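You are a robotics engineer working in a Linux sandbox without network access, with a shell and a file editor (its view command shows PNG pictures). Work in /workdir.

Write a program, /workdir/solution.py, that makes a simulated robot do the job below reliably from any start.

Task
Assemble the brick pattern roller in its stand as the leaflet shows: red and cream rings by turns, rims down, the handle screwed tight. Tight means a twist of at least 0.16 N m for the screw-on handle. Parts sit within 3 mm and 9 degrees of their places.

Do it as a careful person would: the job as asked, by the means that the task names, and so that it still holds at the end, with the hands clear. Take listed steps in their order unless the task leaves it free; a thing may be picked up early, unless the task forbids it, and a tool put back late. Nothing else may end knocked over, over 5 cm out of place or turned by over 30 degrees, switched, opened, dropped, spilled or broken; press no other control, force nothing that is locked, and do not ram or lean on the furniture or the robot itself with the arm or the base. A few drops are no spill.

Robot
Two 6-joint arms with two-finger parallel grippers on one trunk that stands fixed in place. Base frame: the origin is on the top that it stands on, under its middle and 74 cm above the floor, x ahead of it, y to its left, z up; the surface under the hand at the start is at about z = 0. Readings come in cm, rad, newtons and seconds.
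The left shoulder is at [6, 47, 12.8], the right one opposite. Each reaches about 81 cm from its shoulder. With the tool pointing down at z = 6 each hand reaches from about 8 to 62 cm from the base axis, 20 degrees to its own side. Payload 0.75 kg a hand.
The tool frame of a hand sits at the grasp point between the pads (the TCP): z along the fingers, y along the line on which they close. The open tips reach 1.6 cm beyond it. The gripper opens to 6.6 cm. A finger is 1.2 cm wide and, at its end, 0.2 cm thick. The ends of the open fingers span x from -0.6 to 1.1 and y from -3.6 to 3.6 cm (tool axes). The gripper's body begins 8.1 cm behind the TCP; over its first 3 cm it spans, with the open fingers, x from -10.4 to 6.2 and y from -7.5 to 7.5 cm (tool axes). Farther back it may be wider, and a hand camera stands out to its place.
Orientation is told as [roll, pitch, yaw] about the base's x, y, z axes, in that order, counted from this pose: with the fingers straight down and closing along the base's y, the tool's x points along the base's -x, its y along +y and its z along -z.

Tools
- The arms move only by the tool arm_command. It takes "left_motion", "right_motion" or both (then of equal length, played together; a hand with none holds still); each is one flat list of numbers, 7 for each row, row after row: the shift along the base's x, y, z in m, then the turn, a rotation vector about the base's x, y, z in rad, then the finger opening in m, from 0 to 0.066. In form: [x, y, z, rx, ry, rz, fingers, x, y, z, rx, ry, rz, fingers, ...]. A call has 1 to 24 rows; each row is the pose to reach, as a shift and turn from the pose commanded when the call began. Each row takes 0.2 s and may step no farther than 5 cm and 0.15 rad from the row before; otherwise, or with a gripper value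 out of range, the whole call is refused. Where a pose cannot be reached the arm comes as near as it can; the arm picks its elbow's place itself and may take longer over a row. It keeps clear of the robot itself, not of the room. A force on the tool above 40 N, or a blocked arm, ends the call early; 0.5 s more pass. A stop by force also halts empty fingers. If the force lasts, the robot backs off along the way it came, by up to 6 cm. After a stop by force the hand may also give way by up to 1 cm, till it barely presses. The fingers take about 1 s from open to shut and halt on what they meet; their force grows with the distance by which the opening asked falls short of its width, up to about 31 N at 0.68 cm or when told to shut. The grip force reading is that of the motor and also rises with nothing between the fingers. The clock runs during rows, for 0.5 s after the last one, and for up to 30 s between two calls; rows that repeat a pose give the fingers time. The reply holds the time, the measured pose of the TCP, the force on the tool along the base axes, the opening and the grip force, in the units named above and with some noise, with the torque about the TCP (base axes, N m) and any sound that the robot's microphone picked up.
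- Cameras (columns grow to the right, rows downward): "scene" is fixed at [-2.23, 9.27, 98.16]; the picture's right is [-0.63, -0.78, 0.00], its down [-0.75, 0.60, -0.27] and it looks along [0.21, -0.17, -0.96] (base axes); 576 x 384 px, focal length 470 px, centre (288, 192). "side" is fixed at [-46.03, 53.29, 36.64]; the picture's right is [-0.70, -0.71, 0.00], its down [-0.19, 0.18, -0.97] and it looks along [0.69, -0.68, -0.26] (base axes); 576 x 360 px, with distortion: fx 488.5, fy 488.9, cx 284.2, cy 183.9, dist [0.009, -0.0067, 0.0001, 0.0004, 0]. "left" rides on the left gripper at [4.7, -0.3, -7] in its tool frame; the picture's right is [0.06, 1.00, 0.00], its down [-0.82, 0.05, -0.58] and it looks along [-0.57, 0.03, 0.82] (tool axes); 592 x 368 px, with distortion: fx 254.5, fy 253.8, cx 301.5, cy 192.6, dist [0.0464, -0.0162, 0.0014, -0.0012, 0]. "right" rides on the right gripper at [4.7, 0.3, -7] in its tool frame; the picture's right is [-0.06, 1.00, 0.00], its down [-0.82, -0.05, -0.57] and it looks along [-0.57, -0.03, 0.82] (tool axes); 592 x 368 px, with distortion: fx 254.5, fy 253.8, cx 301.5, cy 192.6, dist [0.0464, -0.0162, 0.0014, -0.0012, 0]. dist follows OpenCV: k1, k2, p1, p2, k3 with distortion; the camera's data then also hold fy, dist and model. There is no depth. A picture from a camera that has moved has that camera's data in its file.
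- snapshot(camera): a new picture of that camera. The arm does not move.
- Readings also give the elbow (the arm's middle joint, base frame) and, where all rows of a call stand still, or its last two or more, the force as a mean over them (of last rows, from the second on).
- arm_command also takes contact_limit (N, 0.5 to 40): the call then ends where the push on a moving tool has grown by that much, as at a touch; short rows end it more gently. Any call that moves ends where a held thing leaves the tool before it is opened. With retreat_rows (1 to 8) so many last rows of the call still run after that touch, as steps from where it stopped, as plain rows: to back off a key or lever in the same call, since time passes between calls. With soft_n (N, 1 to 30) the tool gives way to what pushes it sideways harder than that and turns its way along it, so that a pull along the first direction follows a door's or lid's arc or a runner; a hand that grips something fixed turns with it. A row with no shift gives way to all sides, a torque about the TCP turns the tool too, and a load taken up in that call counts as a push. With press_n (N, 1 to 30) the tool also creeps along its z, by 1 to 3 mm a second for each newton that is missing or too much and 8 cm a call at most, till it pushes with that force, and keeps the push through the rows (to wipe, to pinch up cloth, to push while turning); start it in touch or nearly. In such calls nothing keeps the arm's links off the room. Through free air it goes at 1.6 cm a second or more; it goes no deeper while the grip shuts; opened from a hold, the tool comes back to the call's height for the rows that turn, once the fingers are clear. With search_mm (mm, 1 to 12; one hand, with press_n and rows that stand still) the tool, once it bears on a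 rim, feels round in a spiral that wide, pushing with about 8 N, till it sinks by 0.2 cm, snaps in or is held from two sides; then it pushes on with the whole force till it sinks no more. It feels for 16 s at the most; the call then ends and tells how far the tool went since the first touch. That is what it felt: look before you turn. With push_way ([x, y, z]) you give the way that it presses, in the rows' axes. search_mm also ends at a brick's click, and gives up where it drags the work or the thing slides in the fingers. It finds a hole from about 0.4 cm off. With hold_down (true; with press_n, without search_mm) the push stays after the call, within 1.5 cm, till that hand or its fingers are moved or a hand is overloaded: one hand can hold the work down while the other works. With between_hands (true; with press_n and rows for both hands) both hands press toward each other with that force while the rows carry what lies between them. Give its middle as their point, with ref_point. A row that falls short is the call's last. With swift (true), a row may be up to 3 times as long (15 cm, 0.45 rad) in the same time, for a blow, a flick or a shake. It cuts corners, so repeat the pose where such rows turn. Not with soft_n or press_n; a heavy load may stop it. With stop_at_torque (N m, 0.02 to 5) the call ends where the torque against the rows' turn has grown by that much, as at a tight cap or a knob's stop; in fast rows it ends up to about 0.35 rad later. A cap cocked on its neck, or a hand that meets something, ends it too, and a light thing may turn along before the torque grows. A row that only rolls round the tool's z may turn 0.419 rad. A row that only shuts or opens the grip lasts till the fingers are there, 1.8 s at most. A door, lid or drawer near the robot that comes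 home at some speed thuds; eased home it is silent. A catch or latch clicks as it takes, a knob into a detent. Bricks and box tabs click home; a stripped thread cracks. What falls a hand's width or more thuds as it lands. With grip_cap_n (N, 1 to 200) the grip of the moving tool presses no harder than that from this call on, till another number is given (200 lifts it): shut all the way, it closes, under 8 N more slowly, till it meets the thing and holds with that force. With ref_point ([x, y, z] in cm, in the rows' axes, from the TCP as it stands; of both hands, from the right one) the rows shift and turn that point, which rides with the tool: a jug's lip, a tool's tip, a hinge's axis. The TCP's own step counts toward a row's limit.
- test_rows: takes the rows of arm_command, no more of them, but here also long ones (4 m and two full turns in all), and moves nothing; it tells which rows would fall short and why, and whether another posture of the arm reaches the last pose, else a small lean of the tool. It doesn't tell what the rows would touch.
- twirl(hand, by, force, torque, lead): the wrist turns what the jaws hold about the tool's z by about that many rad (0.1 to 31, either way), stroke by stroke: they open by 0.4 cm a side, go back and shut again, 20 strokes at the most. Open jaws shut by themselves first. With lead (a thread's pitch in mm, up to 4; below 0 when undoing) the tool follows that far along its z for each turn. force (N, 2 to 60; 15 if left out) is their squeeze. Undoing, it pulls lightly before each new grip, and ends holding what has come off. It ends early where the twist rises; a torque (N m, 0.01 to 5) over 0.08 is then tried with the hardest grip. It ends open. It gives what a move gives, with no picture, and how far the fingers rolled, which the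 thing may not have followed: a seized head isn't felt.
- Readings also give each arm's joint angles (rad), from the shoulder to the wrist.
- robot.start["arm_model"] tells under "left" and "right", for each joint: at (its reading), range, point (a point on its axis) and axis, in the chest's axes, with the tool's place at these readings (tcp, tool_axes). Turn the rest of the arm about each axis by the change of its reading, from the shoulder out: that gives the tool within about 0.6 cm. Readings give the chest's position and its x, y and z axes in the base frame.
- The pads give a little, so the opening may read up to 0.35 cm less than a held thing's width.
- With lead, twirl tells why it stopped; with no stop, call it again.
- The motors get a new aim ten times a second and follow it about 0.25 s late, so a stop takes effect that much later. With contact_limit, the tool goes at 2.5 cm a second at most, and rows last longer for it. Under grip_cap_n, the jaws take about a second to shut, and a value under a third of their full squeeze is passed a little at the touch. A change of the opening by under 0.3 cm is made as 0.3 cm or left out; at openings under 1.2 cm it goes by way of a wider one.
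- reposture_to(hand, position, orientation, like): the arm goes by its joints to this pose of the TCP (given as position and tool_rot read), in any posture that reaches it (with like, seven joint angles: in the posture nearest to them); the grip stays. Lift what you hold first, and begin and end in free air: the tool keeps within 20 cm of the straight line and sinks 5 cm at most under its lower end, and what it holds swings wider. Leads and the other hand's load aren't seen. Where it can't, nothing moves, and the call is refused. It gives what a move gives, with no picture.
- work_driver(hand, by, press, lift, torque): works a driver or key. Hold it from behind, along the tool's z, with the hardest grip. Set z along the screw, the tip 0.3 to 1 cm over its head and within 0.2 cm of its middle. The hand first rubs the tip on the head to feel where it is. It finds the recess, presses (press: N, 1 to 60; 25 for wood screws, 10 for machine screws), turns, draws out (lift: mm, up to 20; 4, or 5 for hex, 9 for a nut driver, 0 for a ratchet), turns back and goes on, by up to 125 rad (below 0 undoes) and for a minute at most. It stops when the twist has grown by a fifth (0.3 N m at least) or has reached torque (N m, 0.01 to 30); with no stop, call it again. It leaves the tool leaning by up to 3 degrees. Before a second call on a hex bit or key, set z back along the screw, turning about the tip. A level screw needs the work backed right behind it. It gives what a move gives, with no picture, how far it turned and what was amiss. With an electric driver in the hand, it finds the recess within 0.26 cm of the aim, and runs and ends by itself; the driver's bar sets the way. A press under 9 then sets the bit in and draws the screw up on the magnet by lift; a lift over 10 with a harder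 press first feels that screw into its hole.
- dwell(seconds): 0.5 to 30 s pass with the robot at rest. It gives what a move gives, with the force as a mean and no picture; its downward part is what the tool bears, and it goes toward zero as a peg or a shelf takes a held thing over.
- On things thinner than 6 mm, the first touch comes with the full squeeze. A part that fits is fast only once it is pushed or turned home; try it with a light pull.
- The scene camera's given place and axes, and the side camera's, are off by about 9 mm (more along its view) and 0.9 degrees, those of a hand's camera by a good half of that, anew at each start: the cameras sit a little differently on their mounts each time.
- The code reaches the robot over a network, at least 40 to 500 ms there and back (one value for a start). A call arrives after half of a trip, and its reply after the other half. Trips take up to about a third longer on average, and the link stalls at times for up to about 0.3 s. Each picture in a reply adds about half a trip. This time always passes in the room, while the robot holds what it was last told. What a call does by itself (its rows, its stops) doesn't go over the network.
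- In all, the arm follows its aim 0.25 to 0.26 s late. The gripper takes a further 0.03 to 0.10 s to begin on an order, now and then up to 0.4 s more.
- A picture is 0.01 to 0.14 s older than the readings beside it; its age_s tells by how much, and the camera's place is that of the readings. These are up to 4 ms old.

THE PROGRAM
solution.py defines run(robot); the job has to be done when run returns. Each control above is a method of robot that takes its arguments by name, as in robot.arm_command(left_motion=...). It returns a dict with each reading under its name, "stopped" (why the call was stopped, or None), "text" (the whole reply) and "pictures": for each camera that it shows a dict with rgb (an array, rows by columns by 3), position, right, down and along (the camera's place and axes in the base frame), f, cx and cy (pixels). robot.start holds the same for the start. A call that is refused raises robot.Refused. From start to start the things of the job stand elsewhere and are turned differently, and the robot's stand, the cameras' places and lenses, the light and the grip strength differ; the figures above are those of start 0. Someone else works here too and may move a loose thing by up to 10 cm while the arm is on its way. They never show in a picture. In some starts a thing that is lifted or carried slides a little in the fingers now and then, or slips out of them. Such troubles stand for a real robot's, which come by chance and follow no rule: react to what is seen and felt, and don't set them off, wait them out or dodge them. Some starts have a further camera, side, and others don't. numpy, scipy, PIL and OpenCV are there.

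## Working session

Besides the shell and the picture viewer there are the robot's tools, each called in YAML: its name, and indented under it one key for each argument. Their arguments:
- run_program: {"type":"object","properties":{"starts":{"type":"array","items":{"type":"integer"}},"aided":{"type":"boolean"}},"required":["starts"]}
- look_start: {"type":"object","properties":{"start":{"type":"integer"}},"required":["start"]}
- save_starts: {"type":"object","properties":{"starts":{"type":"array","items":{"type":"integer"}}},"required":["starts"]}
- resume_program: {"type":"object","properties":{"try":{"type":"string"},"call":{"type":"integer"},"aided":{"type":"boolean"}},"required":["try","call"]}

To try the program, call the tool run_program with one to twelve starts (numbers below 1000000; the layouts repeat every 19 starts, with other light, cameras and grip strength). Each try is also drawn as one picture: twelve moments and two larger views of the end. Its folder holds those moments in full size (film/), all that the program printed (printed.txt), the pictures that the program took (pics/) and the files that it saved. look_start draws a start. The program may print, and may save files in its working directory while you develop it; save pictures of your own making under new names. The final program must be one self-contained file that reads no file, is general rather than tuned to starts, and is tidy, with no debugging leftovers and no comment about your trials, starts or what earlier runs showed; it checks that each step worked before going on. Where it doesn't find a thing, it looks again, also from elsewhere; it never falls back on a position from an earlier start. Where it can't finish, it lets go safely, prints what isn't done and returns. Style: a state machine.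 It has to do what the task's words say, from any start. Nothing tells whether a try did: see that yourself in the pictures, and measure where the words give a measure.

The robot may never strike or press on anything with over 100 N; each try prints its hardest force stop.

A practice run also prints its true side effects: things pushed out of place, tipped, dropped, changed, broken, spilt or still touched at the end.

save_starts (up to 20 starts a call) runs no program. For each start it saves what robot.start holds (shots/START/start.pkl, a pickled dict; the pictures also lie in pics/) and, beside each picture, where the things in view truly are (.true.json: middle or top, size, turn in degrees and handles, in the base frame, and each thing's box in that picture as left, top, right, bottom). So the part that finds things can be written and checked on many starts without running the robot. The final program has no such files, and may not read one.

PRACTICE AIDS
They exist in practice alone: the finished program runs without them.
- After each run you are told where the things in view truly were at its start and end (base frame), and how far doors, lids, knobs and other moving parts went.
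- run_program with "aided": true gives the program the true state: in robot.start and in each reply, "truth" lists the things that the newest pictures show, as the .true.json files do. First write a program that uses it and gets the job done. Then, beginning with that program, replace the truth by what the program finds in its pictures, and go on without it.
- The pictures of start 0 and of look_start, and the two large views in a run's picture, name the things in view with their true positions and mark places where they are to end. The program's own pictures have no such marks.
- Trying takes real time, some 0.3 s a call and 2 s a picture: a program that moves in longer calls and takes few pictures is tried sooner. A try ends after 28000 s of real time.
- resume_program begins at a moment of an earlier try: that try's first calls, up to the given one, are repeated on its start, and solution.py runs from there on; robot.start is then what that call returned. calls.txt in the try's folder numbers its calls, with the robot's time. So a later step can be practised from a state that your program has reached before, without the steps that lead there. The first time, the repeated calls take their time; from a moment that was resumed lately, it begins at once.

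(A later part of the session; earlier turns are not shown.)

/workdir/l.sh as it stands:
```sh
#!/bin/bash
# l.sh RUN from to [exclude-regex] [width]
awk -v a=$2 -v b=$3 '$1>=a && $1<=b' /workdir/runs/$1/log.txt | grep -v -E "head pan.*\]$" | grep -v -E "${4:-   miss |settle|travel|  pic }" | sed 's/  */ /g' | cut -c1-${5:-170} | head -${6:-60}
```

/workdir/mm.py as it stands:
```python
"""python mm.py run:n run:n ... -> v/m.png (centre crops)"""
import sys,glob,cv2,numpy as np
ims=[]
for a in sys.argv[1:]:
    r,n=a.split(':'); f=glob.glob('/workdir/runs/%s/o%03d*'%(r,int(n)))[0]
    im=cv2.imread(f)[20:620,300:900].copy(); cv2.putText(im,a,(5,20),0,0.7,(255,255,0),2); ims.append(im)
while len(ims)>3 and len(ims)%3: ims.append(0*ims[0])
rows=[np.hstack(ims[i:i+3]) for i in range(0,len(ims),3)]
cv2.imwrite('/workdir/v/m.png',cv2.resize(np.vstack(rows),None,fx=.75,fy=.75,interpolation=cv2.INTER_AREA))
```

```bash
cd /workdir && ./l.sh 036_start12 595 1260 '   miss |settle|travel|  pic |   work|sight|misfits|board|stand|leaflet|holder|STATE look|STATE choose' 150 70
```

```text
602 look handle 0.87 0.48 [ 0.323 0.319 -0.08 0.008 0.006 -0.021]
602 truth handle [ 16.5 -32.9 3.6] err [ 0.6 0.25 -0.31] yaw -90.0 err -0.4 tilt 1.1/0
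604 TROUBLE the handle is not as it was seen -> look_round
674 part * handle 1.00 0.59 [ 51.8 -46.4 2.3] 105
674 part handle 0.99 0.56 [ 16.8 -32.9 0.5] 1
674 part handle 0.89 0.57 [45.1 2.2 -0.3] 6
674 truth axle [23. -9.5 9.1] err [ 0.4 0.05 -0.02] yaw -79.0 err -0.4 tilt 0.9/0
674 truth handle [ 16.5 -33. 3.6] err [ 36.38 -10.91 -1.99] yaw -90.0 err 0.3 tilt 105.2/0
746 part * handle 0.93 0.60 [ 32.5 -31.8 -1.7] 2
746 part handle 0.88 0.52 [ 16.9 -32.8 0.8] 1
746 part handle 0.85 0.51 [ 51.7 -46.7 3. ] 98
746 truth axle [23. -9.5 9.1] err [ 0.39 0.12 -0.1 ] yaw -79.0 err 0.4 tilt 1.4/0
746 truth handle [ 16.5 -32.9 3.6] err [15.99 0.99 -2.55] yaw -90.0 err 0.5 tilt 2.1/0
826 part * handle 0.97 0.54 [ 55.7 -39.9 0.8] 11
826 part handle 0.89 0.54 [ 52.1 -46.4 2.4] 107
826 truth axle [23. -9.5 9.1] err [0.26 0.17 0.08] yaw -79.0 err -0.5 tilt 1.1/0
826 truth handle [ 16.5 -33. 3.6] err [38.81 -7.18 -0.1 ] yaw -90.0 err 4.3 tilt 10.7/0
826 STATE pick call 515 done 9
826 plan handle 2.5 right lean 10 [ 55.705 -39.863 0.801] [ 0.083 0.266 1.68 0.131 0.869 -0.052]
840 look handle 0.73 0.43 [ 0.04 -0.573 0.142 0.043 -0.03 -0.152]
840 truth handle [ 16.5 -32.9 3.6] err [38.79 -7.98 -0.04] yaw -90.0 err -4.3 tilt 13.6/0
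842 TROUBLE the handle is not as it was seen -> look_round
915 part * handle 0.97 0.56 [ 15.4 -41.2 1.8] 78
915 part handle 0.93 0.51 [ 17. -32.8 0.8] 1
915 truth axle [23. -9.5 9.1] err [ 0.45 -0.02 -0.01] yaw -79.0 err 0.1 tilt 1.6/0
915 truth handle [ 16.5 -33. 3.6] err [-0.78 -5.55 -1.22] yaw -90.0 err -2.7 tilt 78.0/0
915 STATE pick call 559 done 9
915 plan handle 9.9 right lean 35 [ 15.418 -41.219 1.812] [ 1.122 0.053 2.265 -0.19 1.556 2.842]
930 look handle 0.63 0.36 [-0.237 0.46 0.09 -0.007 0.046 -0.073]
930 truth handle [ 16.5 -32.9 3.6] err [-1.24 -5.54 -1.06] yaw -90.0 err -6.4 tilt 80.6/0
932 TROUBLE the handle is not as it was seen -> look_round
1013 part handle 0.83 0.48 [ 16.8 -32.8 0.6] 1
1057 part handle 0.81 0.45 [ 16.9 -32.9 0.7] 1
1057 part handle 0.81 0.52 [ 46.7 -18.1 -1.3] 2
1057 truth axle [23. -9.5 9.1] err [0.43 0.14 0.06] yaw -79.0 err -0.1 tilt 1.1/0
1137 part * handle 1.11 0.60 [ 16.2 -36.4 3.9] 74
1137 part handle 0.92 0.53 [ 16.8 -32.8 0.7] 2
1137 part handle 0.90 0.50 [ 31.3 -32.5 -0.3] 4
1137 truth axle [23. -9.5 9.1] err [0.34 0.14 0.05] yaw -79.0 err -0.6 tilt 0.8/0
1137 truth handle [ 16.5 -33. 3.6] err [ 0.1 -0.8 1.03] yaw -90.0 err -6.5 tilt 74.3/0
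1137 STATE pick call 660 done 9
1137 plan handle 3.9 right lean 25 [ 16.166 -36.408 3.887] [ 1.164 0.259 1.985 -0.164 1.745 -0.234]
1152 look handle 0.65 0.40 [ 0.467 -0.465 0.783 -0.137 -0.021 -0.044]
1152 truth handle [ 16.5 -32.9 3.6] err [ 0.3 -0.08 0.83] yaw -90.0 err -3.2 tilt 73.0/0
1154 TROUBLE the handle is not as it was seen -> look_round
1228 part * handle 0.87 0.49 [ 16.8 -32.8 0.6] 1
1228 truth axle [23. -9.5 9.1] err [0.41 0.12 0.02] yaw -79.0 err -0.5 tilt 1.3/0
1228 truth handle [ 16.5 -32.9 3.6] err [ 0.34 0.03 -0.24] yaw -90.0 err 1.6 tilt 1.4/0
1228 STATE pick call 703 done 9
1228 plan handle 2.8 right lean 10 [ 16.822 -32.806 0.607] [ 1.092 -0.638 2.559 -0.151 1.122 1.124]
1240 look handle 0.95 0.53 [ 0.117 -0.01 0.168 -0.042 -0.01 -0.058]
1240 truth handle [ 16.5 -32.9 3.6] err [ 0.43 0.14 -0.08] yaw -90.0 err -1.7 tilt 1.1/0
1244 look handle 0.94 0.52 [ 0.035 0.124 -0.026 0.02 0.013 -0.011]
1244 truth handle [ 16.5 -32.9 3.6] err [ 0.5 0.2 -0.1] yaw -90.0 err -2.4 tilt 0.5/0
1246 at grasp [ 0.096 0.031 -0.07 0.002 -0. -0.001]
1248 gripped 2.11
1250 in hand 0.66 [-0.014 -0.01 -0.082 -0.003 0.039 -0.038] width 2.11
1250 STATE carry call 714 done 9
1250 route 0.15964170675838163
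1259 STATE insert call 716 done 9
1259 in hand 0.60 [-0.027 -0.001 -0.007 -0.002 0.005 -0.039] width 2.11
1259 fused [ 0.021 -0.429 0.454 0.016 0.004 -0.006] 0.07 offset [-0.036 -0.682 3.426 0.019 0.029 -0.015]
1259 truth handle [23.8 -9.8 21.7] err [ 0.14 0.31 -0.27] yaw -3.0 err -2.0 tilt 1.8/3
1259 truth axle [23. -9.5 9.1] err [-0.03 0.13 -0.42] yaw -79.0 err -0.5 tilt 1.3/0
```

```bash
cd /workdir && grep -E "part .*handle|truth handle" runs/036_start12/log.txt | head -4; echo; grep -E "part .*handle|no handle" runs/036_start1015/log.txt; grep -h -E "part \* handle" runs/03[016]*/log.txt | awk '{print $5}' | sort -n | tr '\n' ' '; cat t9.py | head -50; ls runs/036_start12/pics | wc -l
```

```text
73   part * handle 0.97 0.53 [ 16.8 -33.    0.6] 2
73   part  handle 0.88 0.44 [ 37.1 -28.5   0.9] 64
73   part  handle 0.85 0.43 [ 43.1 -28.5   3.2] 101
73   part  handle 0.84 0.43 [ 38.6 -28.4  -0.2] 27

67   part * handle 1.13 0.65 [ 17.  -28.    0.7] 1
67   part  handle 1.12 0.59 [ 48.  -33.2   1.7] 89
67   part  handle 1.12 0.59 [ 48.  -33.2   1.7] 89
67   part  handle 1.06 0.64 [ 52.  -38.9   2.8] 107
67   part  handle 0.95 0.50 [ 42.7 -33.9   1.6] 90
408   part * handle 1.27 0.73 [ 51.9 -41.6   2.2] 105
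408   part  handle 1.07 0.60 [ 16.9 -27.9   0.3] 1
408   part  handle 0.97 0.59 [ 54.4 -39.7   1.7] 109
408   part  handle 0.94 0.58 [ 54.6 -34.9  -1.4] 13
408   part  handle 0.86 0.55 [45.4  9.2 -0.9] 15
628 TROUBLE no handle is within sight and reach -> look_round
698   part * handle 1.17 0.64 [ 16.7 -28.1   0.8] 2
698   part  handle 1.15 0.66 [ 16.4 -29.5  -0.2] 4
698   part  handle 1.15 0.66 [ 51.6 -39.9   2.8] 117
698   part  handle 1.09 0.64 [ 54.5 -34.8  -1.1] 19
698   part  handle 0.97 0.56 [ 52.3 -34.    2.5] 102
0.87 0.93 0.93 0.94 0.94 0.96 0.96 0.97 0.97 0.97 0.97 0.99 1.00 1.00 1.03 1.03 1.03 1.04 1.05 1.06 1.06 1.06 1.07 1.07 1.07 1.09 1.09 1.09 1.09 1.10 1.11 1.11 1.11 1.11 1.11 1.12 1.12 1.12 1.13 1.13 1.13 1.14 1.14 1.15 1.17 1.17 1.17 1.18 1.18 1.22 1.22 1.23 1.23 1.26 1.27 1.33 from off import *
out=[]
for n in (66,67,68,69):
    d=pickle.load(open(f'runs/022_start0/s{n:03d}.pkl','rb')); p=pic(d); pose=d['items'][-1][1]
    work=(Shape(d['items'][1][0]),d['items'][1][1])
    new,s,_=best_fit([p],HANDLE.shape,pose,np.array((0.3,0.3,0.3,.05,.05,.05)),[work],12)
    print(n,round(s,2),step_between(pose,new),step_between(work[1]@frame((0,0,14.6)),new))
    out.append(overlay(p,[(HANDLE.shape,new,[work])],carry(new,[(0,0,2.5)])[0],half=90 if n%2==0 else 45,zoom=3 if n%2==0 else 6)[...,::-1].copy())
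cv2.imwrite('v/m.png',montage(out,4,list('abcd')))
512
```

```bash
cd /workdir && awk '$1>=600 && $1<=1250' runs/036_start12/log.txt | grep " pic "; cat off.py; cat t2.py | head -40
```

```text
602   pic 66 pick
840   pic 67 pick
930   pic 68 pick
1152   pic 69 pick
1240   pic 70 pick
1244   pic 71 pick
"""offline helpers"""
import sys, pickle, numpy as np, cv2
sys.path.insert(0,'/workdir/src')
from planner import *
from mont import *
np.set_printoptions(precision=3, suppress=True, linewidth=200, legacy='1.25')
def pic(d):
    p=Picture(dict(rgb=d['rgb'],f=d['f'],fy=d['fy'],cx=d['cx'],cy=d['cy'],dist=d['dist'],position=d['pose'][:3,3],along=d['pose'][:3,2],right=d['pose'][:3,0]))
    p.free=np.unpackbits(d['free'])[:p.free.size].reshape(p.free.shape); return p
def fat(o):
    if isinstance(o,dict) and o.get('PIC'): return pic(o)
    if isinstance(o,dict): return {k:fat(v) for k,v in o.items()}
    if isinstance(o,list): return [fat(v) for v in o]
    return o
def get(path): return fat(pickle.load(open(path,'rb')))
KINDS={k.name:k for k in (RED_RING,CREAM_RING,DISC,STAND,AXLE,HANDLE,BOARD,HOLDER,LEAFLET)}
def overlay(p,items,centre=None,half=70,zoom=4,gamma=0.7,dots=True):
    im=((p.rgb/255)**gamma*255).astype(np.uint8)
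    if centre is None: x0=y0=0; w,h=p.size
    else:
        c=p.project(carry(inv(p.pose),[centre]))[0]; x0,y0=int(c[0]-half),int(c[1]-half); w=h=2*half
    M=np.array([[zoom,0,-x0*zoom+(zoom-1)/2],[0,zoom,-y0*zoom+(zoom-1)/2]],float)
    im=cv2.warpAffine(im,M,(int(w*zoom),int(h*zoom)),flags=cv2.INTER_CUBIC)
    for shape,pose,*o in items if dots else []:
        p.drawn=np.zeros((0,2)); edge_terms(p,shape,pose,2,o[0] if o else ())
        for u,v in p.drawn@M[:,:2].T+M[:,2]: cv2.circle(im,(int(round(u)),int(round(v))),1,(0,255,255),-1)
    return im
import glob,json
def truth_things(run):
    T={}
    st=get_start(run)
    for x in st['truth']: T.setdefault(x['name'],[]).append(x)
    return T
def get_start(run): return pickle.load(open(f'runs/{run}/survey.pkl','rb'))['start']
def true_camera(p,marks,reaches=(12,10,8,6,4,3,2,2)):
    for reach in reaches:
        T=[]
        for sh,b in marks:
            e=edge_terms(p,sh,b,reach,()); e[:,:6]=e[:,:6]@adjoint(inv(b)@p.pose); T.append(e)
        T=np.vstack(T); step=np.zeros(6)
        for _ in range(4):
            w=T[:,7]*T[:,8]/(1+(3*(T[:,6]-T[:,:6]@step)/reach)**2)
            I=T[:,:6].T@(T[:,:6]*w[:,None])+np.diag([1,1,1,1e3,1e3,1e3]); step=np.linalg.solve(I,T[:,:6].T@(w*T[:,6]))
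        p.pose=nudge(p.pose,-step)
    return (T[:,7]*T[:,8]*np.exp(-.5*((T[:,6]-T[:,:6]@step)/.8)**2)).sum()/T[:,8].sum(), I
from PIL import Image
class FakeRobot:
    def __init__(s,start): s.start=start
def offline(run):
    """arms, world, views rebuilt from a run's pictures"""
    st=get_start(run); link=Link(FakeRobot(st)); arms=[Arm(link,'left'),Arm(link,'right')]
    for a in arms: a.chain.limits[0,1]=1.33
    def rd(f):
        j=json.load(open(f)); j['rgb']=np.array(Image.open(f[:-4]+'png'))[...,:3]; return Picture(j)
    views=[]
    for a in arms:
        for f in sorted(glob.glob(f'runs/{run}/pics/*_{a.side}.json'))[1:]:
            p=rd(f); views.append((a,a.chain.posture(p.pose@inv(a.mount),np.array([1,0,1.6,0,1.5,0])),p))
    scene=rd(sorted(glob.glob(f'runs/{run}/pics/*_scene.json'))[1]); scene.near=120
    return arms,World(arms),views,scene
import geom,survey,world,arm,vision
def plog(*a): print(*[str(x).replace('array','').replace('\n','') for x in a])
def verbose():
    for m in list(sys.modules.values()):
        if getattr(m,'__file__','') and '/workdir/src' in (m.__file__ or ''): m.log=plog
def errors(run,things):
    T=sum(truth_things(run).values(),[])
    for t in things:
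        key = {'red ring': 'red pattern', 'cream ring': 'cream pattern', 'axle': 'roller axle'}.get(t.kind.name, t.kind.name)
        c = carry(t.pose, [(0, 0, t.kind.height / 2)])[0]
        m=[x for x in T if key in x['name']]
        if m:
            x=min(m,key=lambda x:norm(x['centre']-c)); e=c-x['centre']
            if 'axle parts' in x['name']: e[2]+=1.5
            yield t.kind.name,e,np.degrees(wrap(yaw_of(t.pose) - np.radians(x['yaw']), QUARTER)),np.degrees(tilt_of(t.pose))-x['tilt']
def calibrated(run):
    arms,W,views,scene=offline(run); A,T,P=pickle.load(open(f'v/cal_{run}.pkl','rb'))
    for a,(o,m) in zip(arms,A): a.offsets,a.mount=o,m
    W.things=[Thing(KINDS[n],p) for n,p in T]
    for (_,_,p),(pose,free) in zip(views,P): p.pose,p.free=pose,free
    return arms,W,[v[2] for v in views],scene
RUNS='014_start206 014_start198 014_start201 014_start191 014_start194 014_start197 014_start203 013_start120 013_start3'.split()
STEPS = [AXLE, DISC] + 3 * [RED_RING, CREAM_RING] + [DISC, HANDLE]
def true_pose(x,kind):
    tilt,yaw=np.radians(x['tilt']),np.radians(x['yaw'])
    if kind is AXLE and x['tilt']>80: R=about_z(yaw+QUARTER)@about_y(tilt)
    elif kind is AXLE and x['tilt']>20: R=about_z(wrap(yaw,QUARTER))@about_y(tilt)
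    else: R=about_z(yaw)
    return frame(np.array(x['centre'])-R[:,2]*kind.height/2,R)
def true_world(s):
    st=load(s); link=Link(FakeRobot(st)); arms=[Arm(link,'left'),Arm(link,'right')]
    for a in arms: a.chain.limits[0,1]=1.33
    W=World(arms); T={}
    for ss in (s,133+s if s<6 else 114+s):
      for f in sorted(glob.glob(f'shots/{ss}/pics/*.true.json')):
        for x in json.load(open(f))['things']:
            if not any(n==x['name'] and norm(np.array(c)-x['centre'])<1 for n,c in T): T[(x['name'],tuple(x['centre']))]=x
    K={'red pattern ring':RED_RING,'cream pattern ring':CREAM_RING,'end disc':DISC,'roller axle':AXLE,'screw-on handle':HANDLE,'roller stand':STAND}
    for x in T.values():
        n=x['name']; yaw=np.radians(x['yaw'])
        if n in K: W.things.append(Thing(K[n],true_pose(x,K[n])))
        elif 'board' in n:
            b=upright(*x['centre'][:2],0,yaw+QUARTER); W.things.append(Thing(BOARD,b))
            if 'axle' in n: W.things.append(Thing(HOLDER,b@HOLDER_ON_BOARD))
        elif 'leaflet' in n: W.things.append(Thing(LEAFLET,upright(x['centre'][0]-1.8-7.6,x['centre'][1],0,yaw+QUARTER)@LEAFLET_ON_TABLE))
    return arms,W
def lean_of(hold): return round(np.degrees(np.arctan2(-hold[0,2],-hold[2,2])))
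from off import *
import time
for run in sys.argv[1:]:
    arms,W,views,scene=offline(run); S=Survey(W); S.furniture([scene]); t=time.time()
    survey.log=plog
    c=Calibration(W); print(run,c.run(views),'%.1fs'%(time.time()-t))
    survey.log=lambda *a:0
    for n,e,y,t in errors(run,c.marks): print('  ',n,np.round(e,2),round(y,1))
    pickle.dump(([(a.offsets,a.mount) for a in arms],[(t.kind.name,t.pose) for t in W.things],[(p.pose,p.free) for _,_,p in views]),open(f'v/cal_{run}.pkl','wb'))
```

```bash
cd /workdir && python mm.py 036_start12:66 036_start12:67 036_start12:68 036_start12:69 036_start12:70 036_start12:71
```

```text
(no output)
```

View /workdir/v/m.png

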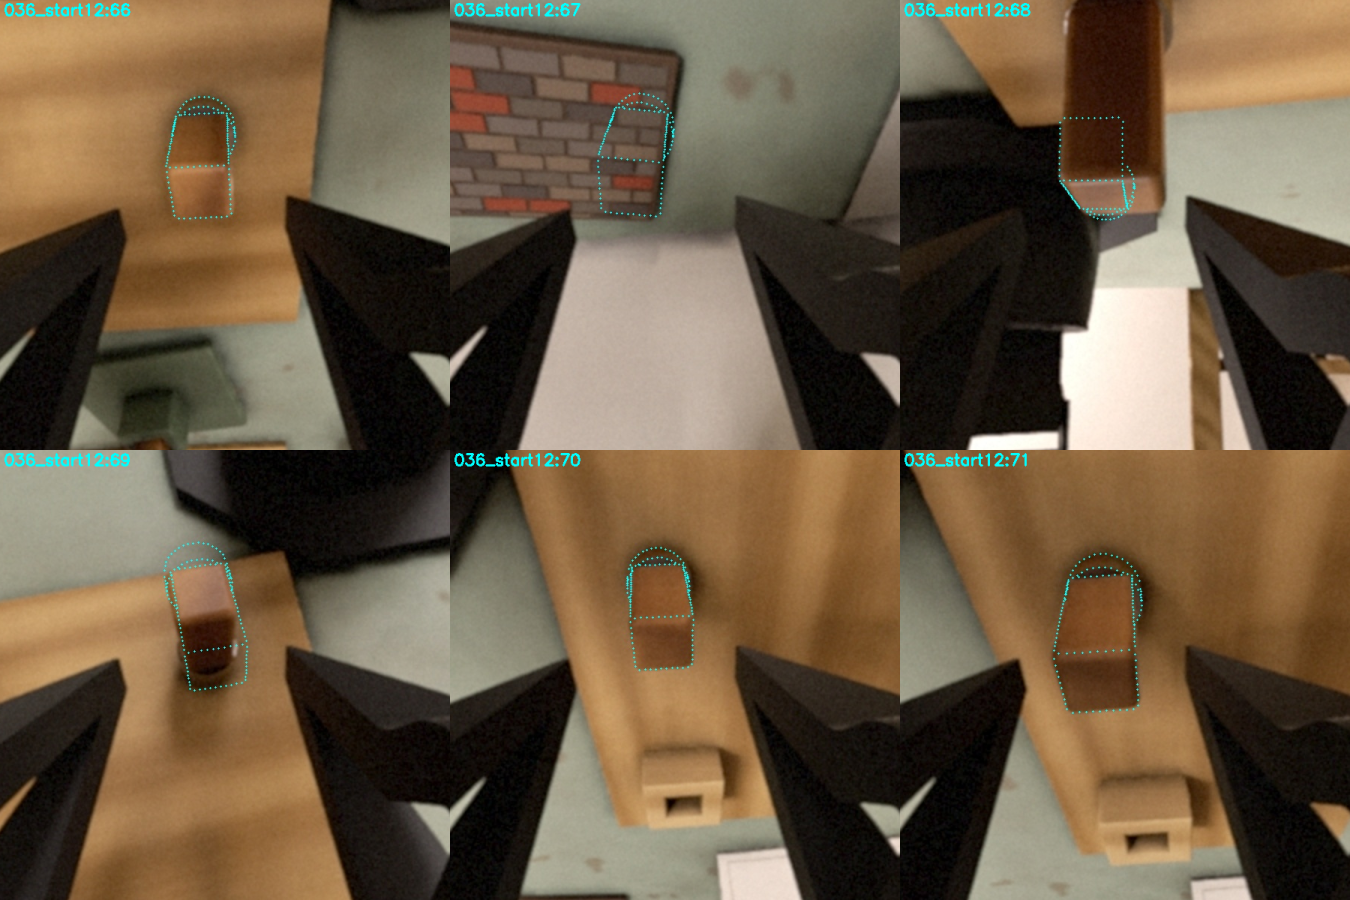

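```bash
cd /workdir && ls runs/036_start12/pics | head -50 | tr '\n' ' '; echo; head -c 600 runs/036_start12/pics/$(ls runs/036_start12/pics | grep left.json | sed -n 3p); echo; grep -n "STATE" runs/036_start12/log.txt | grep -A1 look_round | head -12; cat src/geom.py | sed -n 1,124p | grep -E "^def |^[A-Z]"
```

```text
000_left.json 000_left.png 000_right.json 000_right.png 000_scene.json 000_scene.png 000_side.json 000_side.png 008_scene.json 008_scene.png 010_left.json 010_left.png 013_left.json 013_left.png 015_left.json 015_left.png 017_left.json 017_left.png 020_left.json 020_left.png 023_left.json 023_left.png 025_left.json 025_left.png 028_left.json 028_left.png 031_left.json 031_left.png 035_right.json 035_right.png 037_right.json 037_right.png 040_right.json 040_right.png 042_right.json 042_right.png 044_right.json 044_right.png 047_right.json 047_right.png 049_right.json 049_right.png 052_right.json 052_right.png 054_right.json 054_right.png 059_right.json 059_right.png 061_right.json 061_right.png 
{"position": [15.48, 7.04, 29.54], "right": [0.6153, 0.7686, 0.1748], "down": [0.6421, -0.6174, 0.4545], "along": [0.4573, -0.1675, -0.8734], "f": 254.5, "cx": 301.5, "cy": 192.6, "fy": 253.8, "dist": [0.0464, -0.0162, 0.0014, -0.0012, 0], "model": "radial", "age_s": 0.111}
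927:604 STATE look_round call 395 done 9
984:674 STATE choose call 435 done 9
986:674 STATE look_round call 435 done 9
1041:746 STATE choose call 474 done 9
1043:746 STATE look_round call 474 done 9
1097:826 STATE choose call 515 done 9
--
1107:842 STATE look_round call 518 done 9
1163:915 STATE choose call 559 done 9
--
1173:932 STATE look_round call 562 done 9
1245:1057 STATE choose call 620 done 9
UP = np.array([0.0, 0.0, 1.0])
DOWNWARD = np.diag([-1.0, 1.0, -1.0])
QUARTER = np.pi / 2
def rot(vector):
def about(axis, angle):
def about_y(angle):
def about_z(angle):
def combinations(*values):
def rotvec(matrix):
def log(*a): pass  # DEV
def frame(position=(0, 0, 0), rotation=None):
def upright(x, y, z, yaw):
def raised(pose, height):
def inv(pose):
def carry(pose, points):
def nudge(pose, step):
def step_between(a, b):
def unit(vector):
def skew(v):
def adjoint(pose):
def norm(vectors):
def apart(a, b):
def wrap(angle, period=2 * np.pi):
def yaw_of(pose):
def tilt_of(pose):
def axes_from(z, x):
```

```bash
cd /workdir && ls && wc -l src/*.py
```

```text
__pycache__
build.py
cal_an.py
cal_an2.py
cal_run.py
calib_dev.py
col.py
dev.py
devtail.py
dims.py
e.py
ed.py
f.py
fing.py
fing2.py
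g.py
g2.py
hdim.py
ih.py
kin.py
l.sh
lo.py
m.py
mm.py
models_dev.py
mont.py
off.py
ov.py
pics
probe_an.py
probe_an2.py
ringdim.py
runs
s.py
shots
solution.py
src
src_031
src_bak5
start0
t1.py
t10.py
t11.py
t2.py
t3.py
t4.py
t5.py
t6.py
t7.py
t8.py
t9.py
t_fing.py
t_scene.py
t_scene2.py
v
   227 src/arm.py
   124 src/geom.py
     1 src/head.py
   564 src/job.py
    50 src/kinds.py
    56 src/kinematics.py
   110 src/planner.py
   118 src/shapes.py
   244 src/survey.py
   206 src/vision.py
   165 src/world.py
  1865 total
```

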